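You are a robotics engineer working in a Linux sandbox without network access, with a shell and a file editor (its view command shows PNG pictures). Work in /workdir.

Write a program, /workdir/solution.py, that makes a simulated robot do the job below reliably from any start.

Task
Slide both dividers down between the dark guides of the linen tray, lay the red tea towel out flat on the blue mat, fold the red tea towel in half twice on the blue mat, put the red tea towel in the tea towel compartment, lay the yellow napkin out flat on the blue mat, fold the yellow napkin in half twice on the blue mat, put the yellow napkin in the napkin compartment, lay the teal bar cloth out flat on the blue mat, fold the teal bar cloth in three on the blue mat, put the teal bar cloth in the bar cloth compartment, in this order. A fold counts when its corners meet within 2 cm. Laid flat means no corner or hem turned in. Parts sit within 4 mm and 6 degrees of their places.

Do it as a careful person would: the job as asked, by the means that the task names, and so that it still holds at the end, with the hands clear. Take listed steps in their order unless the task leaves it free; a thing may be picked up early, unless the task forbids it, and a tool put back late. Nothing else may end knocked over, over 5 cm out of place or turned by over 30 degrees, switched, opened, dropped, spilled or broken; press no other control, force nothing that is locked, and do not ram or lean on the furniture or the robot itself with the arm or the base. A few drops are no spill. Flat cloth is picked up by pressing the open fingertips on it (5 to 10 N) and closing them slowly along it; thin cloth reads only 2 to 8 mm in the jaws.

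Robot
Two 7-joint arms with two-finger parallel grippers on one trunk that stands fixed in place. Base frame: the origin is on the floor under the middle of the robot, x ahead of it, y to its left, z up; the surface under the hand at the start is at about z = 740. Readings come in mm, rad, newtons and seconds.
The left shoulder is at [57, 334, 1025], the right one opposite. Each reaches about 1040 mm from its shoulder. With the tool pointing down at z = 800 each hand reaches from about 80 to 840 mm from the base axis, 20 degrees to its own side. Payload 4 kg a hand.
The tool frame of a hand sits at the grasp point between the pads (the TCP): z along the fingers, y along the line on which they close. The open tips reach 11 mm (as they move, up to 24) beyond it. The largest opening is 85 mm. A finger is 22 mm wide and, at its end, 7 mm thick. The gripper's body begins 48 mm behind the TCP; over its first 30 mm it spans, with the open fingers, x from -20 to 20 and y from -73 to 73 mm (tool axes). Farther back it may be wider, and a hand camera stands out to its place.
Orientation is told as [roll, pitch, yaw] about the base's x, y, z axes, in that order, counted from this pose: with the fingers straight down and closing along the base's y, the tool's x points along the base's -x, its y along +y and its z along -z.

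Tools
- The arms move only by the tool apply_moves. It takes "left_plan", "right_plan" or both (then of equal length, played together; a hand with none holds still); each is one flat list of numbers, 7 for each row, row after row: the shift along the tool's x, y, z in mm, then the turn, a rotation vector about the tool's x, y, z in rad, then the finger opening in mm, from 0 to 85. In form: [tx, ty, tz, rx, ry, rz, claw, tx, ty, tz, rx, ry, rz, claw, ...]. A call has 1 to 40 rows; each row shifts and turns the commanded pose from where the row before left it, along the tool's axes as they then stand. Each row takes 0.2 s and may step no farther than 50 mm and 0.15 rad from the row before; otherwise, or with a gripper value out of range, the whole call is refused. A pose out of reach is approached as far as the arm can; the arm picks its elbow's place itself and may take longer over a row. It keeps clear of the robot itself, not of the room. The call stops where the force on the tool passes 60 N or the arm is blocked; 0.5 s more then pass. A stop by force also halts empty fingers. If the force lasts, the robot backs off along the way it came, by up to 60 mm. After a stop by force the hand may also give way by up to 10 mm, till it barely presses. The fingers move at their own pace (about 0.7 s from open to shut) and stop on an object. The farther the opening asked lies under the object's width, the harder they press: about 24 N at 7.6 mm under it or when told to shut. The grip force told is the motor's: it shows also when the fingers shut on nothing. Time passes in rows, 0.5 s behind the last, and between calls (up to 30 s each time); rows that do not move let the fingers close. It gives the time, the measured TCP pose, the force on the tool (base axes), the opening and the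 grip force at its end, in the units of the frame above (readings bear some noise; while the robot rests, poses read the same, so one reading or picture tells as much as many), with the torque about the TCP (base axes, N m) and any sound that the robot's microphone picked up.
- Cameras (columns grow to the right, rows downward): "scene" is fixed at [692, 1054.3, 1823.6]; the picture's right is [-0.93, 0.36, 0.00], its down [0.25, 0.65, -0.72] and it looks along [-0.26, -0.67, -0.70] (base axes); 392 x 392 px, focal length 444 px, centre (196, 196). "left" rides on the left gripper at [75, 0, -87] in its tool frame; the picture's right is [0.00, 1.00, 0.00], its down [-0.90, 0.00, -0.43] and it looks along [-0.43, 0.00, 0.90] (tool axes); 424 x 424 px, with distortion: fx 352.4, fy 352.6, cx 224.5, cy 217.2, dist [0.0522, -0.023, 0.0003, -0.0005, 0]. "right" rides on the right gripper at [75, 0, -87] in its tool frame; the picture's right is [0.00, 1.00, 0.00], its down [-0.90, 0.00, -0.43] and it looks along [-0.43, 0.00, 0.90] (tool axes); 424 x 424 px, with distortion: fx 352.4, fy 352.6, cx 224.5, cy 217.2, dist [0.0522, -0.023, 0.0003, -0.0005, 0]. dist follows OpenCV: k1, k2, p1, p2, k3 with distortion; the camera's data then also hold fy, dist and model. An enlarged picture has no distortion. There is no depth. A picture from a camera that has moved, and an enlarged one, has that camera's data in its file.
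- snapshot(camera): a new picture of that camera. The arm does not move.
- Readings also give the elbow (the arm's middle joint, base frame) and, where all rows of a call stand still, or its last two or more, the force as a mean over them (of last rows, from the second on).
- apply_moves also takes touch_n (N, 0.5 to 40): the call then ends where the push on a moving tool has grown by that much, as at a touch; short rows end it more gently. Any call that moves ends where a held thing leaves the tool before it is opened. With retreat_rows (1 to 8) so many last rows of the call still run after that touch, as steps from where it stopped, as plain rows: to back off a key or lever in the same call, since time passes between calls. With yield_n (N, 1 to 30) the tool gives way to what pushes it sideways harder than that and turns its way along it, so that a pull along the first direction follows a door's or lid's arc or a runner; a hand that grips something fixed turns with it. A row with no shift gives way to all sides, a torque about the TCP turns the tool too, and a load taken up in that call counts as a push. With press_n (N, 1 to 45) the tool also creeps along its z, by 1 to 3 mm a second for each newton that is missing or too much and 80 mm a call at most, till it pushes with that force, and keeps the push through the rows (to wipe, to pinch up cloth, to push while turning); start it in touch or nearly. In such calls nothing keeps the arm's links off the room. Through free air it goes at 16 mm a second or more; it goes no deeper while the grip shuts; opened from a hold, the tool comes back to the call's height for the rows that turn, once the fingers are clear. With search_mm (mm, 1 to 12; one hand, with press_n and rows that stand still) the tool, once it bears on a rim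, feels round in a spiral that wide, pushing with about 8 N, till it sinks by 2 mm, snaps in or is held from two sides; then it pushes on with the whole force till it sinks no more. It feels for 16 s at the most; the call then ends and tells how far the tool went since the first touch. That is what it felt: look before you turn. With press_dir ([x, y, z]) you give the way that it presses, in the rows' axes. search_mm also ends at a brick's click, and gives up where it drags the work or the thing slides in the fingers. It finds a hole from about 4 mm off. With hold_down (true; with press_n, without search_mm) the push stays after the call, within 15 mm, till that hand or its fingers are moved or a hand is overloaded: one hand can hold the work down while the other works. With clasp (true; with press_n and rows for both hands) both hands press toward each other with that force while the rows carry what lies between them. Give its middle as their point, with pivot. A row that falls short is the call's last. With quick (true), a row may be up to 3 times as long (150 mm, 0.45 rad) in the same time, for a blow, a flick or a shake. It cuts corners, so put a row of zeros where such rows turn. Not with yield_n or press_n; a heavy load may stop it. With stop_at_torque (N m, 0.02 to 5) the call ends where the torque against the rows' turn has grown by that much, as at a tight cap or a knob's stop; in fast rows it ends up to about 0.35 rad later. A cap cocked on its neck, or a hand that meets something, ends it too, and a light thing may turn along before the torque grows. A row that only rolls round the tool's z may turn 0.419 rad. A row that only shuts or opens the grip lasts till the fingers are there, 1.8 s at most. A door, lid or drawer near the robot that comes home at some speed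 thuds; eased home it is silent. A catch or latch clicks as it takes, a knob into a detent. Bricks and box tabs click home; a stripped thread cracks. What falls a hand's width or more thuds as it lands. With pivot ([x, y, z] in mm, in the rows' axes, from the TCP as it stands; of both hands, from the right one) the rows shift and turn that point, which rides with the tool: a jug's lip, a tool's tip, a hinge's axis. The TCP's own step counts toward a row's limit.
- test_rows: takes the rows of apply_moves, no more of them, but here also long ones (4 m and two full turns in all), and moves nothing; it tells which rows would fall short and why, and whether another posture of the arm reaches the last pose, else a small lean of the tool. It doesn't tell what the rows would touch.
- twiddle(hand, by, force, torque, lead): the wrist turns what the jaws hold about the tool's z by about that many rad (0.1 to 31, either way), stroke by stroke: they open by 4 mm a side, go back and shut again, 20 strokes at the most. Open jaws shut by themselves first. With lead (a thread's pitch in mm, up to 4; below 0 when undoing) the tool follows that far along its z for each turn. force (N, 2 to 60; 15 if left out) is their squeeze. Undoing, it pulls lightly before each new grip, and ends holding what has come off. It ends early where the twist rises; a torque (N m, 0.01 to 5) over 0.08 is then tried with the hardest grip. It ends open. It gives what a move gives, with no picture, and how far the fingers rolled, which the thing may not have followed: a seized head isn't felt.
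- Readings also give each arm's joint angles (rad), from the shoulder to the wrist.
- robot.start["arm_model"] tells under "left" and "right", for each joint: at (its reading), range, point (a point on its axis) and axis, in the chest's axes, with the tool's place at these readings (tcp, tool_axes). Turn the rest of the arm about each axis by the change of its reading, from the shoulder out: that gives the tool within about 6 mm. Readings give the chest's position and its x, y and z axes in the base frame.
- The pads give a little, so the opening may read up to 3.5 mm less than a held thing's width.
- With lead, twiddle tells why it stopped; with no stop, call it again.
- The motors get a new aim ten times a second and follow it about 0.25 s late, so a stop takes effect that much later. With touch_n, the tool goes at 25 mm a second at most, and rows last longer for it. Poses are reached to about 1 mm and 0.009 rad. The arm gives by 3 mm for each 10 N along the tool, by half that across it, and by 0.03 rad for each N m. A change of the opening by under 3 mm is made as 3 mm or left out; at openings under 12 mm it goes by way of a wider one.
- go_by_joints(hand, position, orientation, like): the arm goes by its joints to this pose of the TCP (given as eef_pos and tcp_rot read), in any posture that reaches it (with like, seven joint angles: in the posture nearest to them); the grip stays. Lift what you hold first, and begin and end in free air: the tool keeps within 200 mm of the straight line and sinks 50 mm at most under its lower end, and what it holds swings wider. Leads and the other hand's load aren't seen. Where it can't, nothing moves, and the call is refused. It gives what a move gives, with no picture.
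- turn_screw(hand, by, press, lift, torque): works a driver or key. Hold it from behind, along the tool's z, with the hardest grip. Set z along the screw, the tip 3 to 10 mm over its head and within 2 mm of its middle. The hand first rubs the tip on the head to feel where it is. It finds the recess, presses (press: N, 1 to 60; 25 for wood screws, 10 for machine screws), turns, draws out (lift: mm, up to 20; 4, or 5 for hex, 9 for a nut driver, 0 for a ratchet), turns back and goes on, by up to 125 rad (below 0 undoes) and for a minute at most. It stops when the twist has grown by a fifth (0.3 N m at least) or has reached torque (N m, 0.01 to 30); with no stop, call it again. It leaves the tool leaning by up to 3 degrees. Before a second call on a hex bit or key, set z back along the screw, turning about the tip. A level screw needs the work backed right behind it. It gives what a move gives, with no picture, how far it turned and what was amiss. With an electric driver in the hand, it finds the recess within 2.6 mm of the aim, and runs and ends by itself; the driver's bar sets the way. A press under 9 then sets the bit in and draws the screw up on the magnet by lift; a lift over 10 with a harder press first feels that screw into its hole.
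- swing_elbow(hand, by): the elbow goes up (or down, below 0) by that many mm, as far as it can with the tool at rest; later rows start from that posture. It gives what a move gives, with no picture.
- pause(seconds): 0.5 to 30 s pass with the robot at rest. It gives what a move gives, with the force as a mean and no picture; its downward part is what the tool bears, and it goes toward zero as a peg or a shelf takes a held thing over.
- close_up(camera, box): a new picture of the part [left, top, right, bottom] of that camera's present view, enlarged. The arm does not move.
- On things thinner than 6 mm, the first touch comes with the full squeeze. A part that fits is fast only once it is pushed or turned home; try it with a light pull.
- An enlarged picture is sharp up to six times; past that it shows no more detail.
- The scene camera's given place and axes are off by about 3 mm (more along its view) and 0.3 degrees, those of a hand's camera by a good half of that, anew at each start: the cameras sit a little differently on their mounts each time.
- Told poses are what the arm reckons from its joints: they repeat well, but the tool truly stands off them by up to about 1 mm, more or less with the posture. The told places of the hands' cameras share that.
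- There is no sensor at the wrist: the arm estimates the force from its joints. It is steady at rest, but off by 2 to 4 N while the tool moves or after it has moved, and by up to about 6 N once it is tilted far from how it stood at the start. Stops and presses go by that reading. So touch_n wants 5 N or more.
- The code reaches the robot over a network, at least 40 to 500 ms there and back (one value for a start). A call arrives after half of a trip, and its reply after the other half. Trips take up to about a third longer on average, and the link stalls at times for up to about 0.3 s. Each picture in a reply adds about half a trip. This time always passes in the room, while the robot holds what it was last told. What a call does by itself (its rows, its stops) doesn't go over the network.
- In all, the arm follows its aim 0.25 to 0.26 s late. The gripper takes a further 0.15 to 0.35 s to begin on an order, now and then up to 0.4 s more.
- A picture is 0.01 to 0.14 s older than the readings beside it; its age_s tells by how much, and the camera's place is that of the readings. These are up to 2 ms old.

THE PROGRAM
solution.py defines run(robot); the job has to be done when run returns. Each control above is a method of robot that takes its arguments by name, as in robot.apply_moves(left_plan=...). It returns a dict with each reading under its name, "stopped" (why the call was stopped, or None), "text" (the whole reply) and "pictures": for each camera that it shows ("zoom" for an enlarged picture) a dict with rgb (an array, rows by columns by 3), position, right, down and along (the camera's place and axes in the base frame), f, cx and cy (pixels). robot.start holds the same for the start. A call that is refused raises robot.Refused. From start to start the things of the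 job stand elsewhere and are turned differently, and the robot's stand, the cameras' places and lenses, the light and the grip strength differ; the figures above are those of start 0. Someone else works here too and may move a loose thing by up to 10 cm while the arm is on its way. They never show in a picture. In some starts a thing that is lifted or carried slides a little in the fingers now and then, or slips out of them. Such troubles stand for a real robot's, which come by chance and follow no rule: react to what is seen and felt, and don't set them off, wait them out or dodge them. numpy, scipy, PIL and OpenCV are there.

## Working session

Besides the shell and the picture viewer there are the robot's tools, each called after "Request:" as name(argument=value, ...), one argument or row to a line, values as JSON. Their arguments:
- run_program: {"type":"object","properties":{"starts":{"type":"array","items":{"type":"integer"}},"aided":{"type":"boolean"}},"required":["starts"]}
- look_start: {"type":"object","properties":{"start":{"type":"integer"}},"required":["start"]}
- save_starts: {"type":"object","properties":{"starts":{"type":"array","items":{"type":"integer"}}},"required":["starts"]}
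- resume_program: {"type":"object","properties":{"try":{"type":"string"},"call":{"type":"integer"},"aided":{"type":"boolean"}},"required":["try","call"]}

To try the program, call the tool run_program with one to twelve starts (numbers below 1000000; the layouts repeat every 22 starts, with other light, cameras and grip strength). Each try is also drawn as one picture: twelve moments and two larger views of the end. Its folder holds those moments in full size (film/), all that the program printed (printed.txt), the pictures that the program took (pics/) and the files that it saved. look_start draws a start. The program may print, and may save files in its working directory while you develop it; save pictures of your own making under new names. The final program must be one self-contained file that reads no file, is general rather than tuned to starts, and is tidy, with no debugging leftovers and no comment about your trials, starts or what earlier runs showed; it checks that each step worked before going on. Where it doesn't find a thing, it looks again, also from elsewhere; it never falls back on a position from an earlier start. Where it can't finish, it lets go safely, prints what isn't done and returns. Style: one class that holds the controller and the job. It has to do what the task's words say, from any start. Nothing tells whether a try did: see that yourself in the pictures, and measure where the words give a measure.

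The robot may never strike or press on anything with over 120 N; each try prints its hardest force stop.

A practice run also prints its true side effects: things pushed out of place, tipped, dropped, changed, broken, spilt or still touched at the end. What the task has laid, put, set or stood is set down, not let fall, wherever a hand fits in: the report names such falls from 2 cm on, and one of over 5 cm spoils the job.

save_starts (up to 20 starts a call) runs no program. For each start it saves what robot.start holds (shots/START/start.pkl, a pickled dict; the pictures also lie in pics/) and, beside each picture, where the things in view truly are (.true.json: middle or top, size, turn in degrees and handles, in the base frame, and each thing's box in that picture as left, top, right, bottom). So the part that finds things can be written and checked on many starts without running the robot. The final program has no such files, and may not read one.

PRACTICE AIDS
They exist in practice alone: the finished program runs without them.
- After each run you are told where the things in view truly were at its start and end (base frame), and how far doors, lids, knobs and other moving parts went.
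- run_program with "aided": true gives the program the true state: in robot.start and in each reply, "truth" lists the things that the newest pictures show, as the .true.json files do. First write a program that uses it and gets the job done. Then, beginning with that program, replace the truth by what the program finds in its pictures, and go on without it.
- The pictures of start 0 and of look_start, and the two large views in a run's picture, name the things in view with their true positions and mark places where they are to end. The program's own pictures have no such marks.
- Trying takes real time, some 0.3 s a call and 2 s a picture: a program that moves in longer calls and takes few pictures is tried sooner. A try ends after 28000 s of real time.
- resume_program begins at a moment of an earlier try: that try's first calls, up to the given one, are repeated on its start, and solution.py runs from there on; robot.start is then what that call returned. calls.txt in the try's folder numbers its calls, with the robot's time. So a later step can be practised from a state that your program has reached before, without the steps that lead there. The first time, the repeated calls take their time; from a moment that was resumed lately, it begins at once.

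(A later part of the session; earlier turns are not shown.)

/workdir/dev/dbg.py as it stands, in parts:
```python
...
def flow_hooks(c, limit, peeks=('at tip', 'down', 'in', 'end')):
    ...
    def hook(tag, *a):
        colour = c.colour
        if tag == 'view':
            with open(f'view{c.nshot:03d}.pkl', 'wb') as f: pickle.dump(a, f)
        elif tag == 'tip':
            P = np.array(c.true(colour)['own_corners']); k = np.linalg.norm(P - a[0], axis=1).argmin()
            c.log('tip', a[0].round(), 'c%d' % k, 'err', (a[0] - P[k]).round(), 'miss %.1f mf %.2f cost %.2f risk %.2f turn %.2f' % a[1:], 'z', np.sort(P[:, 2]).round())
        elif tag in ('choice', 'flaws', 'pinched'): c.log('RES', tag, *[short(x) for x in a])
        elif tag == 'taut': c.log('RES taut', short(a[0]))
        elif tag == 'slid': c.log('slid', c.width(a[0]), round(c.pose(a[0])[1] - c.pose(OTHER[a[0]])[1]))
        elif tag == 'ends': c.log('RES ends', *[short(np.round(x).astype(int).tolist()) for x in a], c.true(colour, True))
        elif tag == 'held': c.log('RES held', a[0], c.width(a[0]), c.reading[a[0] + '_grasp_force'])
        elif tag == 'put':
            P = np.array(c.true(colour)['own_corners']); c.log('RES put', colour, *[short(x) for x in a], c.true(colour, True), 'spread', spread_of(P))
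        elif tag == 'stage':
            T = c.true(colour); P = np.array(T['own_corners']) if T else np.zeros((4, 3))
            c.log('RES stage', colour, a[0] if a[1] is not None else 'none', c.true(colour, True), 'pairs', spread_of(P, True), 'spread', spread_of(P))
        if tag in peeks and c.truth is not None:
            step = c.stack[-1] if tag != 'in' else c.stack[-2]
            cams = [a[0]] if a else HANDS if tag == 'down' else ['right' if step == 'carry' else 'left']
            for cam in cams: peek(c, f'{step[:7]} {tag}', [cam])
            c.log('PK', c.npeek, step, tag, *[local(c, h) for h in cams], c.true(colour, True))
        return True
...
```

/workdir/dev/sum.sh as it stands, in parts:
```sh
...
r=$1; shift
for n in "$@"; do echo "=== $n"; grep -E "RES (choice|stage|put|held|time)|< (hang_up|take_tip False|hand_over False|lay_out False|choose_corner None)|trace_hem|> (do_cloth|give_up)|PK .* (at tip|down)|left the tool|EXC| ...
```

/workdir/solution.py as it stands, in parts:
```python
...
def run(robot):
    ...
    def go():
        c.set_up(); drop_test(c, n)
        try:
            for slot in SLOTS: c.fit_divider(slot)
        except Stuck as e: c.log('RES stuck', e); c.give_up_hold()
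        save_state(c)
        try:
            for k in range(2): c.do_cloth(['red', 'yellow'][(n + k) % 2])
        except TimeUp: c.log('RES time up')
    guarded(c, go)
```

Request:
run_program(
  starts=[120,121,122,123,124,125,126,127,128,129,130,131],
  aided=true,
)

```text
start 120: the program ran to its end; ended at 1183 s after 484 calls; force stops 0; side effects: none; picture: runs/074_start120/film.png
truly, at the start (base frame, mm): bamboo divider middle [738.0, -247.0, 766.0], turned -92.0 degrees; bamboo divider middle [788.0, -248.0, 766.0], turned -92.0 degrees; red tea towel middle [638.0, 249.0, 757.0], its own corners [[732.0, 296.0, 741.0], [762.0, 239.0, 745.0], [671.0, 126.0, 741.0], [484.0, 271.0, 745.0]], 26% lying open; blue mat top [490.0, -140.0, 742.0], turned -90.0 degrees; tea towel compartment top [726.0, -560.0, 748.0], turned -90.0 degrees; yellow napkin middle [391.0, 241.0, 755.0], its own corners [[360.0, 334.0, 741.0], [354.0, 203.0, 741.0], [439.0, 118.0, 741.0], [437.0, 353.0, 741.0]], 36% lying open; napkin compartment top [545.0, -560.0, 748.0], turned -90.0 degrees; teal bar cloth middle [782.0, 27.0, 763.0], its own corners [[840.0, 48.0, 743.0], [773.0, -30.0, 743.0], [847.0, 23.0, 754.0], [742.0, 139.0, 746.0]], 26% lying open; bar cloth compartment top [394.0, -560.0, 748.0], turned -90.0 degrees; bamboo linen tray middle [575.0, -560.0, 764.0], turned -90.0 degrees; divider rest middle [763.0, -247.0, 750.0], turned -92.0 degrees
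truly, at the end (base frame, mm): bamboo divider middle [636.0, -557.0, 768.0], turned 90.0 degrees; bamboo divider middle [455.0, -557.0, 768.0], turned -90.0 degrees; red tea towel middle [438.0, -209.0, 747.0], its own corners [[382.0, -316.0, 745.0], [385.0, -311.0, 743.0], [377.0, -311.0, 747.0], [383.0, -315.0, 746.0]], 26% lying open; blue mat top [490.0, -140.0, 742.0], turned -90.0 degrees; tea towel compartment top [726.0, -559.0, 748.0], turned -90.0 degrees; yellow napkin middle [391.0, 240.0, 755.0], its own corners [[360.0, 334.0, 741.0], [354.0, 203.0, 741.0], [439.0, 118.0, 741.0], [437.0, 353.0, 741.0]], 36% lying open; napkin compartment top [545.0, -559.0, 748.0], turned -90.0 degrees; teal bar cloth middle [782.0, 27.0, 763.0], its own corners [[840.0, 48.0, 743.0], [773.0, -30.0, 743.0], [847.0, 23.0, 754.0], [742.0, 139.0, 746.0]], 26% lying open; bar cloth compartment top [394.0, -559.0, 748.0], turned -90.0 degrees; divider rest middle [763.0, -247.0, 750.0], turned -92.0 degrees

start 121: the program ran to its end; ended at 772 s after 385 calls; force stops 0; side effects: none; picture: runs/074_start121/film.png
truly, at the start (base frame, mm): bamboo divider middle [675.0, -35.0, 766.0], turned -95.0 degrees; bamboo divider middle [725.0, -39.0, 766.0], turned -95.0 degrees; red tea towel middle [659.0, 399.0, 756.0], its own corners [[733.0, 462.0, 741.0], [771.0, 413.0, 741.0], [734.0, 328.0, 744.0], [523.0, 409.0, 741.0]], 25% lying open; blue mat top [440.0, 10.0, 742.0], turned -90.0 degrees; tea towel compartment top [676.0, -410.0, 748.0], turned -90.0 degrees; yellow napkin middle [340.0, 385.0, 756.0], its own corners [[298.0, 452.0, 741.0], [294.0, 324.0, 743.0], [390.0, 267.0, 744.0], [398.0, 448.0, 741.0]], 34% lying open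; napkin compartment top [495.0, -410.0, 748.0], turned -90.0 degrees; teal bar cloth middle [730.0, 153.0, 767.0], its own corners [[789.0, 167.0, 744.0], [705.0, 96.0, 744.0], [777.0, 131.0, 778.0], [678.0, 249.0, 743.0]], 25% lying open; bar cloth compartment top [344.0, -410.0, 748.0], turned -90.0 degrees; divider rest middle [700.0, -37.0, 750.0], turned -95.0 degrees; bamboo linen tray middle [525.0, -410.0, 764.0], turned -90.0 degrees
truly, at the end (base frame, mm): bamboo divider middle [411.0, -407.0, 788.0], turned -93.0 degrees; bamboo divider middle [586.0, -408.0, 768.0], turned -90.0 degrees; red tea towel middle [659.0, 399.0, 756.0], its own corners [[733.0, 462.0, 741.0], [771.0, 413.0, 741.0], [734.0, 328.0, 744.0], [523.0, 409.0, 741.0]], 25% lying open; blue mat top [440.0, 10.0, 742.0], turned -90.0 degrees; tea towel compartment top [676.0, -410.0, 748.0], turned -90.0 degrees; yellow napkin middle [481.0, -355.0, 753.0], its own corners [[413.0, -426.0, 749.0], [415.0, -417.0, 753.0], [425.0, -420.0, 753.0], [409.0, -413.0, 751.0]], 26% lying open; napkin compartment top [495.0, -410.0, 748.0], turned -90.0 degrees; teal bar cloth middle [722.0, 147.0, 760.0], its own corners [[790.0, 167.0, 744.0], [701.0, 93.0, 746.0], [732.0, 99.0, 780.0], [664.0, 243.0, 743.0]], 33% lying open; bar cloth compartment top [344.0, -410.0, 748.0], turned -90.0 degrees; bamboo linen tray middle [525.0, -410.0, 764.0], turned -90.0 degrees

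start 122: the program ran to its end; ended at 1034 s after 429 calls; force stops 0; side effects: none; picture: runs/074_start122/film.png
truly, at the start (base frame, mm): bamboo divider middle [672.0, -78.0, 766.0], turned -89.0 degrees; bamboo divider middle [722.0, -77.0, 766.0], turned -89.0 degrees; red tea towel middle [633.0, 453.0, 757.0], its own corners [[698.0, 509.0, 741.0], [743.0, 468.0, 751.0], [677.0, 361.0, 749.0], [502.0, 474.0, 741.0]], 23% lying open; blue mat top [440.0, 10.0, 742.0], turned -90.0 degrees; tea towel compartment top [676.0, -410.0, 748.0], turned -90.0 degrees; yellow napkin middle [364.0, 359.0, 756.0], its own corners [[343.0, 455.0, 741.0], [328.0, 322.0, 741.0], [381.0, 238.0, 756.0], [426.0, 463.0, 741.0]], 34% lying open; napkin compartment top [495.0, -410.0, 748.0], turned -90.0 degrees; teal bar cloth middle [695.0, 179.0, 762.0], its own corners [[758.0, 196.0, 744.0], [694.0, 97.0, 746.0], [751.0, 162.0, 762.0], [639.0, 281.0, 744.0]], 27% lying open; bar cloth compartment top [344.0, -410.0, 748.0], turned -90.0 degrees; divider rest middle [697.0, -78.0, 750.0], turned -89.0 degrees; bamboo linen tray middle [525.0, -410.0, 764.0], turned -90.0 degrees
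truly, at the end (base frame, mm): bamboo divider middle [585.0, -407.0, 768.0], turned 90.0 degrees; bamboo divider middle [404.0, -408.0, 768.0], turned -90.0 degrees; red tea towel middle [439.0, 36.0, 745.0], its own corners [[373.0, 245.0, 744.0], [430.0, 241.0, 743.0], [430.0, -171.0, 743.0], [374.0, -172.0, 743.0]], 50% lying open; blue mat top [440.0, 10.0, 742.0], turned -90.0 degrees; tea towel compartment top [676.0, -409.0, 748.0], turned -90.0 degrees; yellow napkin middle [365.0, 358.0, 756.0], its own corners [[342.0, 455.0, 741.0], [328.0, 322.0, 741.0], [397.0, 239.0, 759.0], [426.0, 464.0, 741.0]], 35% lying open; napkin compartment top [495.0, -409.0, 748.0], turned -90.0 degrees; teal bar cloth middle [695.0, 179.0, 762.0], its own corners [[758.0, 196.0, 744.0], [694.0, 97.0, 746.0], [751.0, 162.0, 762.0], [639.0, 281.0, 744.0]], 27% lying open; bar cloth compartment top [344.0, -409.0, 748.0], turned -90.0 degrees; divider rest middle [698.0, -78.0, 750.0], turned -89.0 degrees

start 123: the program ran to its end; ended at 780 s after 444 calls; force stops 0; side effects: none; picture: runs/074_start123/film.png
truly, at the start (base frame, mm): bamboo divider middle [725.0, -168.0, 766.0], turned -80.0 degrees; bamboo divider middle [774.0, -160.0, 766.0], turned -80.0 degrees; red tea towel middle [662.0, 315.0, 758.0], its own corners [[751.0, 336.0, 741.0], [758.0, 265.0, 741.0], [698.0, 208.0, 741.0], [553.0, 363.0, 750.0]], 23% lying open; blue mat top [440.0, -90.0, 742.0], turned -90.0 degrees; tea towel compartment top [676.0, -510.0, 748.0], turned -90.0 degrees; yellow napkin middle [368.0, 321.0, 756.0], its own corners [[320.0, 402.0, 741.0], [333.0, 264.0, 742.0], [401.0, 288.0, 784.0], [410.0, 398.0, 741.0]], 32% lying open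; napkin compartment top [495.0, -510.0, 748.0], turned -90.0 degrees; teal bar cloth middle [751.0, 57.0, 762.0], its own corners [[815.0, 68.0, 744.0], [734.0, -24.0, 747.0], [804.0, 39.0, 770.0], [702.0, 164.0, 743.0]], 26% lying open; bar cloth compartment top [344.0, -510.0, 748.0], turned -90.0 degrees; bamboo linen tray middle [525.0, -510.0, 764.0], turned -90.0 degrees; divider rest middle [749.0, -164.0, 750.0], turned -80.0 degrees
truly, at the end (base frame, mm): bamboo divider middle [586.0, -507.0, 768.0], turned 90.0 degrees; bamboo divider middle [404.0, -507.0, 768.0], turned -90.0 degrees; red tea towel middle [431.0, -151.0, 762.0], its own corners [[423.0, -125.0, 792.0], [406.0, -171.0, 768.0], [346.0, -78.0, 743.0], [476.0, -71.0, 743.0]], 16% lying open; blue mat top [440.0, -90.0, 742.0], turned -90.0 degrees; tea towel compartment top [676.0, -509.0, 748.0], turned -90.0 degrees; yellow napkin middle [487.0, -450.0, 756.0], its own corners [[427.0, -513.0, 777.0], [423.0, -496.0, 776.0], [428.0, -523.0, 751.0], [427.0, -506.0, 753.0]], 24% lying open; napkin compartment top [495.0, -508.0, 748.0], turned -90.0 degrees; teal bar cloth middle [751.0, 56.0, 762.0], its own corners [[815.0, 68.0, 744.0], [734.0, -24.0, 748.0], [804.0, 38.0, 769.0], [702.0, 164.0, 743.0]], 26% lying open; bar cloth compartment top [344.0, -508.0, 748.0], turned -90.0 degrees

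start 124: the program ran to its end; ended at 855 s after 421 calls; force stops 0; side effects: none; picture: runs/074_start124/film.png
truly, at the start (base frame, mm): bamboo divider middle [681.0, -198.0, 766.0], turned -93.0 degrees; bamboo divider middle [731.0, -201.0, 766.0], turned -93.0 degrees; red tea towel middle [643.0, 360.0, 756.0], its own corners [[734.0, 389.0, 741.0], [762.0, 333.0, 741.0], [678.0, 256.0, 742.0], [550.0, 441.0, 747.0]], 23% lying open; blue mat top [440.0, -90.0, 742.0], turned -90.0 degrees; tea towel compartment top [676.0, -510.0, 748.0], turned -90.0 degrees; yellow napkin middle [377.0, 307.0, 758.0], its own corners [[349.0, 382.0, 741.0], [338.0, 268.0, 742.0], [379.0, 202.0, 744.0], [432.0, 407.0, 741.0]], 30% lying open; napkin compartment top [495.0, -510.0, 748.0], turned -90.0 degrees; teal bar cloth middle [701.0, 60.0, 761.0], its own corners [[765.0, 57.0, 744.0], [689.0, 7.0, 742.0], [766.0, 49.0, 769.0], [669.0, 173.0, 743.0]], 27% lying open; bar cloth compartment top [344.0, -510.0, 748.0], turned -90.0 degrees; bamboo linen tray middle [525.0, -510.0, 764.0], turned -90.0 degrees; divider rest middle [706.0, -199.0, 750.0], turned -93.0 degrees
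truly, at the end (base frame, mm): bamboo divider middle [587.0, -505.0, 768.0], turned 90.0 degrees; bamboo divider middle [406.0, -505.0, 768.0], turned 90.0 degrees; red tea towel middle [675.0, -492.0, 752.0], its own corners [[622.0, -597.0, 755.0], [623.0, -603.0, 753.0], [620.0, -598.0, 751.0], [615.0, -590.0, 749.0]], 26% lying open; blue mat top [440.0, -90.0, 742.0], turned -90.0 degrees; tea towel compartment top [677.0, -506.0, 748.0], turned -90.0 degrees; yellow napkin middle [442.0, -40.0, 744.0], its own corners [[360.0, 87.0, 743.0], [385.0, -181.0, 743.0], [383.0, -177.0, 743.0], [387.0, 98.0, 743.0]], 52% lying open; napkin compartment top [496.0, -506.0, 748.0], turned -90.0 degrees; teal bar cloth middle [701.0, 60.0, 761.0], its own corners [[765.0, 57.0, 744.0], [689.0, 7.0, 742.0], [766.0, 49.0, 769.0], [669.0, 173.0, 743.0]], 27% lying open; bar cloth compartment top [345.0, -507.0, 748.0], turned -90.0 degrees; divider rest middle [706.0, -199.0, 750.0], turned -93.0 degrees

start 125: the program ran to its end; ended at 842 s after 472 calls; force stops 0; side effects: none; picture: runs/074_start125/film.png
truly, at the start (base frame, mm): bamboo divider middle [698.0, -191.0, 766.0], turned -88.0 degrees; bamboo divider middle [747.0, -189.0, 766.0], turned -88.0 degrees; red tea towel middle [637.0, 341.0, 761.0], its own corners [[712.0, 396.0, 741.0], [750.0, 344.0, 747.0], [682.0, 291.0, 741.0], [546.0, 403.0, 741.0]], 23% lying open; blue mat top [440.0, -90.0, 742.0], turned -90.0 degrees; tea towel compartment top [676.0, -510.0, 748.0], turned -90.0 degrees; yellow napkin middle [354.0, 324.0, 756.0], its own corners [[332.0, 409.0, 741.0], [308.0, 276.0, 742.0], [391.0, 210.0, 754.0], [386.0, 435.0, 741.0]], 33% lying open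; napkin compartment top [495.0, -510.0, 748.0], turned -90.0 degrees; teal bar cloth middle [756.0, 67.0, 762.0], its own corners [[819.0, 45.0, 750.0], [727.0, -13.0, 744.0], [799.0, 44.0, 774.0], [734.0, 185.0, 743.0]], 25% lying open; divider rest middle [722.0, -190.0, 750.0], turned -88.0 degrees; bamboo linen tray middle [525.0, -510.0, 764.0], turned -90.0 degrees
truly, at the end (base frame, mm): bamboo divider middle [585.0, -508.0, 768.0], turned 90.0 degrees; bamboo divider middle [404.0, -508.0, 768.0], turned 90.0 degrees; red tea towel middle [637.0, 341.0, 761.0], its own corners [[712.0, 396.0, 741.0], [750.0, 344.0, 747.0], [682.0, 291.0, 741.0], [546.0, 403.0, 741.0]], 23% lying open; blue mat top [440.0, -90.0, 742.0], turned -90.0 degrees; tea towel compartment top [676.0, -510.0, 748.0], turned -90.0 degrees; yellow napkin middle [450.0, -35.0, 745.0], its own corners [[412.0, 114.0, 743.0], [391.0, 106.0, 743.0], [374.0, -169.0, 746.0], [374.0, -159.0, 744.0]], 50% lying open; napkin compartment top [495.0, -510.0, 748.0], turned -90.0 degrees; teal bar cloth middle [756.0, 67.0, 762.0], its own corners [[819.0, 45.0, 750.0], [727.0, -13.0, 744.0], [799.0, 44.0, 774.0], [734.0, 185.0, 743.0]], 25% lying open; bar cloth compartment top [344.0, -510.0, 748.0], turned -90.0 degrees

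start 126: the program ran to its end; ended at 762 s after 385 calls; force stops 0; side effects: none; picture: runs/074_start126/film.png
truly, at the start (base frame, mm): bamboo divider middle [720.0, -78.0, 766.0], turned -80.0 degrees; bamboo divider middle [769.0, -69.0, 766.0], turned -80.0 degrees; red tea towel middle [630.0, 439.0, 759.0], its own corners [[723.0, 472.0, 741.0], [761.0, 417.0, 748.0], [679.0, 350.0, 741.0], [534.0, 508.0, 741.0]], 24% lying open; blue mat top [440.0, 10.0, 742.0], turned -90.0 degrees; tea towel compartment top [676.0, -410.0, 748.0], turned -90.0 degrees; yellow napkin middle [354.0, 381.0, 757.0], its own corners [[361.0, 462.0, 741.0], [305.0, 335.0, 741.0], [363.0, 280.0, 774.0], [408.0, 455.0, 741.0]], 27% lying open; napkin compartment top [495.0, -410.0, 748.0], turned -90.0 degrees; teal bar cloth middle [737.0, 159.0, 763.0], its own corners [[810.0, 166.0, 743.0], [731.0, 94.0, 745.0], [802.0, 140.0, 779.0], [681.0, 274.0, 743.0]], 27% lying open; bar cloth compartment top [344.0, -410.0, 748.0], turned -90.0 degrees; divider rest middle [745.0, -74.0, 750.0], turned -80.0 degrees; bamboo linen tray middle [525.0, -410.0, 764.0], turned -90.0 degrees
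truly, at the end (base frame, mm): bamboo divider middle [585.0, -408.0, 768.0], turned -90.0 degrees; bamboo divider middle [404.0, -408.0, 768.0], turned -90.0 degrees; red tea towel middle [453.0, 55.0, 744.0], its own corners [[597.0, 247.0, 757.0], [337.0, 270.0, 741.0], [298.0, -139.0, 743.0], [570.0, -157.0, 752.0]], 95% lying open; blue mat top [440.0, 10.0, 742.0], turned -90.0 degrees; tea towel compartment top [676.0, -410.0, 748.0], turned -90.0 degrees; yellow napkin middle [354.0, 381.0, 757.0], its own corners [[361.0, 462.0, 741.0], [305.0, 335.0, 741.0], [363.0, 280.0, 774.0], [408.0, 455.0, 741.0]], 27% lying open; napkin compartment top [495.0, -410.0, 748.0], turned -90.0 degrees; teal bar cloth middle [737.0, 159.0, 763.0], its own corners [[810.0, 166.0, 743.0], [731.0, 94.0, 745.0], [802.0, 140.0, 779.0], [681.0, 274.0, 743.0]], 27% lying open; bar cloth compartment top [344.0, -410.0, 748.0], turned -90.0 degrees

start 127: the program ran to its end; ended at 961 s after 495 calls; force stops 0; side effects: none; picture: runs/074_start127/film.png
truly, at the start (base frame, mm): bamboo divider middle [713.0, -191.0, 766.0], turned -100.0 degrees; bamboo divider middle [762.0, -200.0, 766.0], turned -100.0 degrees; red tea towel middle [695.0, 307.0, 759.0], its own corners [[778.0, 350.0, 741.0], [807.0, 301.0, 741.0], [755.0, 241.0, 741.0], [577.0, 350.0, 741.0]], 22% lying open; blue mat top [440.0, -90.0, 742.0], turned -90.0 degrees; tea towel compartment top [676.0, -510.0, 748.0], turned -90.0 degrees; yellow napkin middle [428.0, 329.0, 755.0], its own corners [[377.0, 406.0, 741.0], [394.0, 280.0, 742.0], [504.0, 213.0, 742.0], [450.0, 450.0, 742.0]], 37% lying open; napkin compartment top [495.0, -510.0, 748.0], turned -90.0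 degrees; teal bar cloth middle [732.0, 77.0, 763.0], its own corners [[790.0, 98.0, 743.0], [723.0, 20.0, 743.0], [797.0, 73.0, 754.0], [692.0, 189.0, 746.0]], 26% lying open; bar cloth compartment top [344.0, -510.0, 748.0], turned -90.0 degrees; bamboo linen tray middle [525.0, -510.0, 764.0], turned -90.0 degrees; divider rest middle [737.0, -195.0, 750.0], turned -100.0 degrees
truly, at the end (base frame, mm): bamboo divider middle [716.0, -187.0, 743.0], turned -96.0 degrees; bamboo divider middle [586.0, -508.0, 768.0], turned -90.0 degrees; red tea towel middle [695.0, 307.0, 759.0], its own corners [[778.0, 350.0, 741.0], [807.0, 301.0, 741.0], [755.0, 241.0, 741.0], [577.0, 350.0, 741.0]], 22% lying open; blue mat top [440.0, -90.0, 742.0], turned -90.0 degrees; tea towel compartment top [676.0, -510.0, 748.0], turned -90.0 degrees; yellow napkin middle [481.0, -449.0, 754.0], its own corners [[403.0, -496.0, 749.0], [421.0, -502.0, 753.0], [409.0, -516.0, 749.0], [408.0, -506.0, 750.0]], 25% lying open; napkin compartment top [495.0, -510.0, 748.0], turned -90.0 degrees; teal bar cloth middle [732.0, 77.0, 763.0], its own corners [[790.0, 98.0, 743.0], [723.0, 20.0, 743.0], [797.0, 73.0, 754.0], [692.0, 189.0, 746.0]], 26% lying open; bar cloth compartment top [344.0, -510.0, 748.0], turned -90.0 degrees; bamboo linen tray middle [525.0, -510.0, 764.0], turned -90.0 degrees

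start 128: the program ran to its end; ended at 1055 s after 526 calls; force stops 0; side effects: none; picture: runs/074_start128/film.png
truly, at the start (base frame, mm): bamboo divider middle [705.0, -185.0, 766.0], turned -90.0 degrees; bamboo divider middle [755.0, -185.0, 766.0], turned -90.0 degrees; red tea towel middle [630.0, 338.0, 757.0], its own corners [[714.0, 386.0, 741.0], [754.0, 340.0, 743.0], [683.0, 256.0, 741.0], [502.0, 357.0, 741.0]], 24% lying open; blue mat top [440.0, -90.0, 742.0], turned -90.0 degrees; tea towel compartment top [676.0, -510.0, 748.0], turned -90.0 degrees; yellow napkin middle [364.0, 275.0, 755.0], its own corners [[353.0, 360.0, 741.0], [323.0, 238.0, 741.0], [379.0, 218.0, 765.0], [417.0, 378.0, 741.0]], 29% lying open; napkin compartment top [495.0, -510.0, 748.0], turned -90.0 degrees; teal bar cloth middle [752.0, 65.0, 763.0], its own corners [[815.0, 58.0, 744.0], [722.0, 11.0, 745.0], [813.0, 47.0, 749.0], [723.0, 176.0, 745.0]], 27% lying open; bar cloth compartment top [344.0, -510.0, 748.0], turned -90.0 degrees; bamboo linen tray middle [525.0, -510.0, 764.0], turned -90.0 degrees; divider rest middle [730.0, -185.0, 750.0], turned -90.0 degrees
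truly, at the end (base frame, mm): bamboo divider middle [586.0, -508.0, 768.0], turned 90.0 degrees; bamboo divider middle [404.0, -508.0, 768.0], turned -90.0 degrees; red tea towel middle [431.0, -102.0, 758.0], its own corners [[420.0, 5.0, 746.0], [344.0, -134.0, 743.0], [460.0, -134.0, 772.0], [443.0, -85.0, 745.0]], 18% lying open; blue mat top [440.0, -90.0, 742.0], turned -90.0 degrees; tea towel compartment top [676.0, -510.0, 748.0], turned -90.0 degrees; yellow napkin middle [364.0, 275.0, 755.0], its own corners [[353.0, 360.0, 741.0], [323.0, 238.0, 741.0], [379.0, 218.0, 765.0], [417.0, 378.0, 741.0]], 29% lying open; napkin compartment top [495.0, -510.0, 748.0], turned -90.0 degrees; teal bar cloth middle [752.0, 65.0, 763.0], its own corners [[815.0, 58.0, 744.0], [722.0, 11.0, 745.0], [813.0, 47.0, 749.0], [723.0, 176.0, 745.0]], 27% lying open; bar cloth compartment top [344.0, -510.0, 748.0], turned -90.0 degrees

start 129: the program ran to its end; ended at 874 s after 469 calls; force stops 0; side effects: none; picture: runs/074_start129/film.png
truly, at the start (base frame, mm): bamboo divider middle [652.0, -52.0, 766.0], turned -97.0 degrees; bamboo divider middle [701.0, -58.0, 766.0], turned -97.0 degrees; red tea towel middle [604.0, 455.0, 758.0], its own corners [[697.0, 488.0, 741.0], [721.0, 436.0, 744.0], [644.0, 396.0, 748.0], [477.0, 509.0, 741.0]], 23% lying open; blue mat top [390.0, 10.0, 742.0], turned -90.0 degrees; tea towel compartment top [626.0, -410.0, 748.0], turned -90.0 degrees; yellow napkin middle [326.0, 436.0, 758.0], its own corners [[317.0, 515.0, 741.0], [278.0, 405.0, 742.0], [304.0, 337.0, 742.0], [399.0, 526.0, 742.0]], 30% lying open; napkin compartment top [445.0, -410.0, 748.0], turned -90.0 degrees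; teal bar cloth middle [719.0, 178.0, 763.0], its own corners [[791.0, 170.0, 744.0], [694.0, 101.0, 745.0], [762.0, 143.0, 773.0], [674.0, 292.0, 743.0]], 30% lying open; bar cloth compartment top [294.0, -410.0, 748.0], turned -90.0 degrees; divider rest middle [677.0, -55.0, 750.0], turned -97.0 degrees; bamboo linen tray middle [475.0, -410.0, 764.0], turned -90.0 degrees
truly, at the end (base frame, mm): bamboo divider middle [536.0, -408.0, 768.0], turned 90.0 degrees; bamboo divider middle [355.0, -408.0, 768.0], turned -90.0 degrees; red tea towel middle [604.0, 455.0, 758.0], its own corners [[697.0, 488.0, 741.0], [721.0, 436.0, 744.0], [644.0, 396.0, 748.0], [477.0, 509.0, 741.0]], 23% lying open; blue mat top [390.0, 10.0, 742.0], turned -90.0 degrees; tea towel compartment top [626.0, -409.0, 748.0], turned -90.0 degrees; yellow napkin middle [447.0, 1.0, 748.0], its own corners [[377.0, -55.0, 744.0], [397.0, -69.0, 743.0], [390.0, -73.0, 743.0], [386.0, -63.0, 744.0]], 26% lying open; napkin compartment top [445.0, -409.0, 748.0], turned -90.0 degrees; teal bar cloth middle [719.0, 178.0, 763.0], its own corners [[791.0, 170.0, 744.0], [694.0, 101.0, 745.0], [762.0, 143.0, 773.0], [674.0, 292.0, 743.0]], 30% lying open; bar cloth compartment top [294.0, -409.0, 748.0], turned -90.0 degrees

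start 130: the program ran to its end; ended at 899 s after 496 calls; force stops 0; side effects: none; picture: runs/074_start130/film.png
truly, at the start (base frame, mm): bamboo divider middle [722.0, -53.0, 766.0], turned -66.0 degrees; bamboo divider middle [768.0, -33.0, 766.0], turned -66.0 degrees; red tea towel middle [632.0, 439.0, 759.0], its own corners [[719.0, 462.0, 741.0], [743.0, 404.0, 741.0], [679.0, 342.0, 741.0], [538.0, 476.0, 763.0]], 23% lying open; blue mat top [440.0, 10.0, 742.0], turned -90.0 degrees; tea towel compartment top [676.0, -410.0, 748.0], turned -90.0 degrees; yellow napkin middle [354.0, 432.0, 756.0], its own corners [[344.0, 520.0, 741.0], [296.0, 396.0, 742.0], [372.0, 316.0, 759.0], [412.0, 474.0, 741.0]], 33% lying open; napkin compartment top [495.0, -410.0, 748.0], turned -90.0 degrees; teal bar cloth middle [711.0, 174.0, 763.0], its own corners [[775.0, 189.0, 743.0], [706.0, 115.0, 743.0], [775.0, 168.0, 782.0], [655.0, 276.0, 743.0]], 26% lying open; bar cloth compartment top [344.0, -410.0, 748.0], turned -90.0 degrees; bamboo linen tray middle [525.0, -410.0, 764.0], turned -90.0 degrees; divider rest middle [745.0, -43.0, 750.0], turned -66.0 degrees
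truly, at the end (base frame, mm): bamboo divider middle [586.0, -408.0, 768.0], turned -90.0 degrees; bamboo divider middle [405.0, -407.0, 768.0], turned -90.0 degrees; red tea towel middle [487.0, 47.0, 759.0], its own corners [[440.0, 85.0, 743.0], [466.0, 96.0, 743.0], [424.0, 97.0, 786.0], [450.0, 81.0, 764.0]], 16% lying open; blue mat top [440.0, 10.0, 742.0], turned -90.0 degrees; tea towel compartment top [676.0, -409.0, 748.0], turned -90.0 degrees; yellow napkin middle [354.0, 432.0, 756.0], its own corners [[344.0, 520.0, 741.0], [296.0, 396.0, 742.0], [372.0, 316.0, 759.0], [412.0, 474.0, 741.0]], 33% lying open; napkin compartment top [495.0, -409.0, 748.0], turned -90.0 degrees; teal bar cloth middle [711.0, 174.0, 763.0], its own corners [[775.0, 189.0, 743.0], [706.0, 115.0, 743.0], [775.0, 168.0, 782.0], [655.0, 276.0, 743.0]], 26% lying open; bar cloth compartment top [344.0, -408.0, 748.0], turned -90.0 degrees

start 131: the program ran to its end; ended at 817 s after 431 calls; force stops 0; side effects: none; picture: runs/074_start131/film.png
truly, at the start (base frame, mm): bamboo divider middle [725.0, -66.0, 766.0], turned -110.0 degrees; bamboo divider middle [772.0, -83.0, 766.0], turned -110.0 degrees; red tea towel middle [671.0, 401.0, 759.0], its own corners [[761.0, 451.0, 741.0], [792.0, 397.0, 741.0], [717.0, 306.0, 763.0], [531.0, 425.0, 741.0]], 26% lying open; blue mat top [440.0, 10.0, 742.0], turned -90.0 degrees; tea towel compartment top [676.0, -410.0, 748.0], turned -90.0 degrees; yellow napkin middle [389.0, 371.0, 756.0], its own corners [[362.0, 441.0, 741.0], [320.0, 310.0, 748.0], [397.0, 317.0, 771.0], [429.0, 441.0, 742.0]], 29% lying open; napkin compartment top [495.0, -410.0, 748.0], turned -90.0 degrees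; teal bar cloth middle [732.0, 177.0, 763.0], its own corners [[790.0, 198.0, 743.0], [723.0, 120.0, 743.0], [797.0, 173.0, 754.0], [692.0, 289.0, 746.0]], 26% lying open; bar cloth compartment top [344.0, -410.0, 748.0], turned -90.0 degrees; divider rest middle [748.0, -74.0, 750.0], turned -110.0 degrees; bamboo linen tray middle [525.0, -410.0, 764.0], turned -90.0 degrees
truly, at the end (base frame, mm): bamboo divider middle [586.0, -409.0, 768.0], turned -90.0 degrees; bamboo divider middle [405.0, -407.0, 768.0], turned -90.0 degrees; red tea towel middle [671.0, 401.0, 759.0], its own corners [[761.0, 451.0, 741.0], [792.0, 397.0, 741.0], [717.0, 306.0, 763.0], [531.0, 425.0, 741.0]], 26% lying open; blue mat top [440.0, 10.0, 742.0], turned -90.0 degrees; tea towel compartment top [676.0, -409.0, 748.0], turned -90.0 degrees; yellow napkin middle [489.0, -356.0, 754.0], its own corners [[430.0, -427.0, 750.0], [428.0, -422.0, 750.0], [428.0, -423.0, 749.0], [423.0, -414.0, 755.0]], 25% lying open; napkin compartment top [495.0, -409.0, 748.0], turned -90.0 degrees; teal bar cloth middle [732.0, 177.0, 763.0], its own corners [[790.0, 198.0, 743.0], [723.0, 120.0, 743.0], [797.0, 173.0, 754.0], [692.0, 289.0, 746.0]], 26% lying open; bar cloth compartment top [344.0, -408.0, 748.0], turned -90.0 degrees; bamboo linen tray middle [525.0, -409.0, 764.0], turned -90.0 degrees
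```

```bash
cd /workdir; cat > dev/sum2.sh <<'EOF'
#!/bin/bash
# sum2.sh RUN starts... : compact flow summary
r=$1; shift
for n in "$@"; do echo "=== $n"; python3 - /workdir/runs/${r}_start$n/log.txt <<'PY'
import sys, re
out = []; on = False; fl = ''
for l in open(sys.argv[1]):
    m = re.match(r'\[ *(\d+) +(\d+) +\d+\] (.*)', l)
    if not m: continue
    c, t, s = m.groups()
    if s.startswith('> do_cloth'): on = True; out.append(f'\n{t} {s[11:]}:')
    if not on: continue
    if s.startswith('> open_in_air'): out.append(f'\n  [{c}/{t}] air')
    elif s.startswith('< hang_up'): out.append('hang' + s[10])
    elif s.startswith('RES choice'): out.append('tip' + ('!' if 'sure: True' in s else '?'))
    elif s.startswith('< take_tip False'): out.append('MISS')
    elif s.startswith('< hand_over False'): out.append('OVERFAIL')
    elif s.startswith('> trace_hem'): out.append('tr')
    elif s.startswith('< trace_hem'): out[-1] += '=' + s[12:15]
    elif s.startswith('< lay_out'): out.append('lay' + s[10])
    elif s.startswith('> give_up'): out.append('giveup')
    elif 'left the tool' in s: out.append('LEFT')
    elif s.startswith('RES flaws'): fl += s[10:].replace(' ', '')
    elif s.startswith('RES stage'):
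        w = s.split(); out.append(f"\n     [{c}/{t}] S{w[3]} {w[4][1:-1]} {fl} {s[s.index('pairs'):]}"); fl = ''
    elif s.startswith('RES pinched'): out.append('p' + s[12:].replace(' ', ''))
    elif s.startswith('RES held'): out.append('held' + s.split()[3])
    elif s.startswith('> slide '): out.append('slide')
    elif s.startswith('RES put'): out.append('PUT ' + s[s.index('['):s.index(']') + 1] + ' ' + s[s.index('spread'):])
    elif s.startswith(('EXC', 'REFUSED', 'RES time')): out.append(s[:80])
print(' '.join(out))
PY
done
EOF
chmod +x dev/sum2.sh; dev/sum2.sh 074 $(seq 120 131)
```

```text
=== 120

284 red: 
  [162/286] air p[2.30] hangl tip! tr=412 layT 
     [207/401] S0 0.98 [0.39,0.33,0.30,0.54] pairs [273. 273. 276. 276.] spread 495.0 p[2.70,2.30] 
     [219/429] S1 0.5 [13.83,0.67,0.45,10.88][0.17,0.52,0.43] pairs [6. 6. 2. 2.] spread 417.0 p[10.10] held2.3 
     [246/476] Snone 0.27 [9.33,1.27,25.89][1.04,1.27,2.37] pairs [ 5.  2. 28.  2.] spread 33.0 
  [246/476] air p[2.10] hangl tip! tr=273 tr LEFT=412 layT 
     [330/723] Snone 0.96 [1.10,1.03,0.51,0.99] pairs [275. 275. 262. 262.] spread 495.0 
  [330/723] air p[2.10] hangl tip! tr=273 tr LEFT tr LEFT=412 layT 
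     [445/1099] S0 0.99 [0.23,0.38,0.42,0.23] pairs [275. 275. 274. 274.] spread 497.0 p[2.70,2.30] 
     [457/1134] S1 0.52 [13.63,0.42,0.51,10.81][0.13,0.33,0.38] pairs [6. 6. 7. 7.] spread 418.0 p[2.70] held2.3 
     [484/1182] Snone 0.26 [9.79,1.87,25.84][0.11,1.87,0.71] pairs [1. 4. 7. 1.] spread 8.0 RES time up
=== 121

380 yellow: 
  [207/381] air p[1.50] hangl tip? tip! tr=275 layT 
     [311/634] S0 0.96 [0.96,0.71,0.79,0.67] pairs [252. 272. 267. 252.] spread 391.0 p[1.90,1.90] 
     [323/658] S1 0.5 [13.40,0.44,0.58,10.71][0.47,0.35,0.86] pairs [8. 9. 9. 8.] spread 282.0 p[1.50] held1.9 
     [350/708] S2 0.26 [9.77,0.16,16.36][0.16,0.16,0.83] pairs [8. 1. 1. 8.] spread 13.0 p[5.50] held3.0 PUT [1.02, 0.78, 2.18] spread 17.0 RES time up
=== 122

286 red: 
  [160/290] air p[3.60] hangl tip! tr LEFT tr=273 tr tr tip? tip? MISS tip! tr=412 layT 
     [417/1004] S0 1.0 [0.26,0.62,0.56,0.53] pairs [276. 276. 275. 275.] spread 497.0 p[2.90,2.40] 
     [429/1033] Snone 0.5 [13.97,1.70,0.90,10.78][0.37,1.33,0.87] pairs [57. 57. 56. 56.] spread 420.0 RES time up
=== 123

276 yellow: 
  [158/278] air p[2.00] hangl tip! tr LEFT=275 layT 
     [217/409] S0 0.97 [0.56,0.57,0.37,0.52] pairs [272. 265. 265. 274.] spread 389.0 p[2.00,2.00] 
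     [229/436] S1 0.5 [13.46,0.37,0.38,10.72][0.38,0.29,0.61] pairs [11. 11.  3.  3.] spread 279.0 p[8.80] held2.0 
     [256/477] S2 0.26 [9.69,0.25,16.63][0.31,0.25,0.56] pairs [8. 7. 3. 3.] spread 16.0 p[5.30] held2.9 PUT [0.49, 0.39, -2.35] spread 27.0 
521 red: 
  [285/523] air p[4.40] hangl tip? tip! MISS tip? MISS tip? MISS giveup 
     [444/780] Snone 0.16 [23.18,2.22,3.90,17.45] pairs [49. 49. 90. 76.] spread 130.0 RES time up
=== 124

210 red: 
  [135/212] air p[2.30] hangl tip! tr=273 tr tr LEFT=412 layT 
     [230/510] S0 1.0 [0.24,0.71,0.46,0.21] pairs [275. 275. 276. 276.] spread 498.0 p[2.70,2.70] 
     [242/534] S1 0.5 [13.24,0.49,0.39,10.64][0.71,0.39,0.71] pairs [2. 2. 6. 6.] spread 417.0 p[2.70] held2.3 
     [269/576] S2 0.26 [9.70,0.37,25.79][0.29,0.37,0.43] pairs [3. 3. 4. 6.] spread 11.0 slide 
     [279/596] S2 0.26 [0.41,0.24,0.35] pairs [3. 4. 3. 6.] spread 11.0 p[7.20] held3.4 PUT [0.88, 0.98, -3.19] spread 15.0 
642 yellow: 
  [308/644] air p[3.00] hangl tip? tip! tr=275 layT 
     [409/831] S0 0.97 [0.35,0.71,0.50,0.79] pairs [265. 265. 268. 274.] spread 387.0 p[1.50,1.90] 
     [421/854] Snone 0.52 [13.13,0.91,0.94,10.65][0.86,0.71,1.48] pairs [29.  4.  4. 29.] spread 279.0 RES time up
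=== 125

202 yellow: 
  [126/203] air p[1.90] hangl tip! tr=275 layT 
     [202/362] S0 0.97 [0.45,0.48,0.34,0.37] pairs [272. 272. 274. 274.] spread 391.0 p[1.90,1.90] 
     [214/384] S1 0.5 [13.29,0.29,0.37,10.64][0.63,0.23,0.62] pairs [4. 6. 6. 4.] spread 277.0 p[1.60] held1.9 
     [241/429] S2 0.26 [9.91,0.23,16.45][0.11,0.23,0.74] pairs [2. 1. 8. 1.] spread 11.0 p[4.10] held2.4 
     [264/466] Snone 0.24 [1.33,0.33,0.23] pairs [3. 3. 7. 4.] spread 10.0 
  [264/466] air p[2.40] hangl tip! tr tr tip? MISS tip? tip! tr=275 layT 
     [453/799] S0 0.98 [0.28,0.55,0.28,0.31] pairs [269. 273. 273. 269.] spread 390.0 LEFT p[0.00,1.60] p[1.90,1.60] 
     [472/842] Snone 0.5 [13.45,1.14,1.40,11.06][0.39,0.89,1.15] pairs [22. 22. 10. 10.] spread 286.0 RES time up
=== 126

391 red: 
  [250/394] air p[3.60] hangl tip? tip! tr=273 tr tr=412 layT 
     [385/762] Snone 0.95 [0.99,0.97,0.35,1.03] pairs [261. 261. 273. 273.] spread 488.0 RES time up
=== 127

656 yellow: 
  [362/674] air p[1.90] hangl tip! tr=275 layT 
     [427/827] S0 0.99 [0.28,0.52,0.29,0.41] pairs [272. 272. 275. 276.] spread 392.0 p[1.90,1.90] 
     [439/855] S1 0.5 [13.47,0.44,0.55,10.83][0.36,0.34,0.74] pairs [5. 9. 9. 5.] spread 280.0 p[1.60] held1.9 
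     [466/904] S2 0.26 [9.65,0.41,16.73][0.40,0.41,0.45] pairs [3. 1. 8. 1.] spread 12.0 p[7.10] held2.8 PUT [0.35, 1.16, 0.66] spread 21.0 RES time up
=== 128

239 red: 
  [154/243] air p[3.60] hangl tip? MISS tip? tip? MISS tip! tr LEFT=412 layT 
     [326/579] Snone 0.78 [5.91,2.07,5.17,4.74] pairs [232. 277. 207. 207.] spread 495.0 
  [326/579] air p[1.70] hangl tip! tr tr=273 tr LEFT LEFT tr tip? tip! MISS tip! MISS giveup 
     [526/1054] Snone 0.18 [22.71,2.03,2.47,19.63] pairs [ 93. 110.  52.  52.] spread 158.0 RES time up
=== 129

203 yellow: 
  [126/204] air p[3.90] hangl tip? tip? tip! tr=275 layT 
     [270/463] S0 0.98 [0.57,0.60,0.53,0.53] pairs [265. 273. 273. 265.] spread 386.0 LEFT p[2.00,0.00] p[2.00,2.00] 
     [289/500] S1 0.49 [13.65,0.56,0.39,10.62][0.10,0.44,0.49] pairs [13. 13. 49. 49.] spread 272.0 p[2.00] held1.7 
     [316/543] Snone 0.33 [6.72,1.20,9.42][6.27,1.20,7.77] pairs [167.  20.  20.  36.] spread 184.0 
  [316/543] air p[1.70] hangl tip! tr=275 layF tip! tr=275 layT 
     [430/807] S0 0.96 [0.70,0.38,0.40,0.49] pairs [265. 265. 269. 269.] spread 385.0 p[2.00,2.00] 
     [442/832] S1 0.49 [13.74,0.78,0.73,10.77][0.04,0.61,0.39] pairs [5. 9. 9. 5.] spread 275.0 p[2.00] held2.0 
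     [469/873] Snone 0.26 [9.68,0.54,15.98][0.33,0.54,1.21] pairs [12.  8.  8. 11.] spread 24.0 RES time up
=== 130

237 red: 
  [146/239] air p[6.40] hangl tip? MISS tip? tip! tr=273 tr LEFT=412 layT 
     [306/582] S0 0.99 [0.28,0.50,0.57,0.26] pairs [277. 277. 275. 275.] spread 497.0 p[2.40,2.40] 
     [318/604] S1 0.51 [13.49,0.44,0.51,10.62][0.33,0.35,0.39] pairs [3. 3. 3. 3.] spread 415.0 p[8.00] held1.6 
     [345/647] Snone 0.27 [9.19,1.17,24.89][1.31,1.17,2.26] pairs [ 42. 140.   3.   3.] spread 174.0 
  [345/647] air p[4.00] hangl tip? tip? MISS tip? MISS tip? MISS giveup 
     [496/899] Snone 0.16 [23.45,1.34,1.39,22.00] pairs [11. 22. 20. 11.] spread 42.0 RES time up
=== 131

204 yellow: 
  [126/206] air p[2.40] hangl tip? tip! tr=275 layT 
     [238/423] S0 0.98 [0.55,0.75,0.49,0.71] pairs [268. 268. 271. 272.] spread 388.0 p[2.00,2.00] 
     [250/450] S1 0.52 [13.22,0.68,0.86,10.65][0.74,0.53,0.89] pairs [11.  6.  6. 11.] spread 282.0 p[2.00] held2.4 
     [277/496] S2 0.26 [9.71,0.72,16.26][0.28,0.72,0.93] pairs [8. 5. 5. 6.] spread 13.0 p[4.40] held2.7 PUT [0.70, 1.16, 2.50] spread 23.0 
  [310/560] air p[2.00] hangl tip! tr=275 layT 
     [363/693] S0 0.98 [0.26,0.41,0.46,0.34] pairs [272. 272. 270. 270.] spread 390.0 p[2.00,2.00] 
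     [375/719] S1 0.5 [13.34,0.29,0.39,10.60][0.55,0.23,0.51] pairs [5. 4. 4. 5.] spread 276.0 p[1.50] held2.0 
     [402/765] S2 0.26 [9.67,0.32,16.64][0.36,0.32,0.55] pairs [8. 1. 4. 1.] spread 12.0 p[7.10] held2.7 PUT [0.61, 0.17, -4.90] spread 15.0 
813 red: RES time up
```

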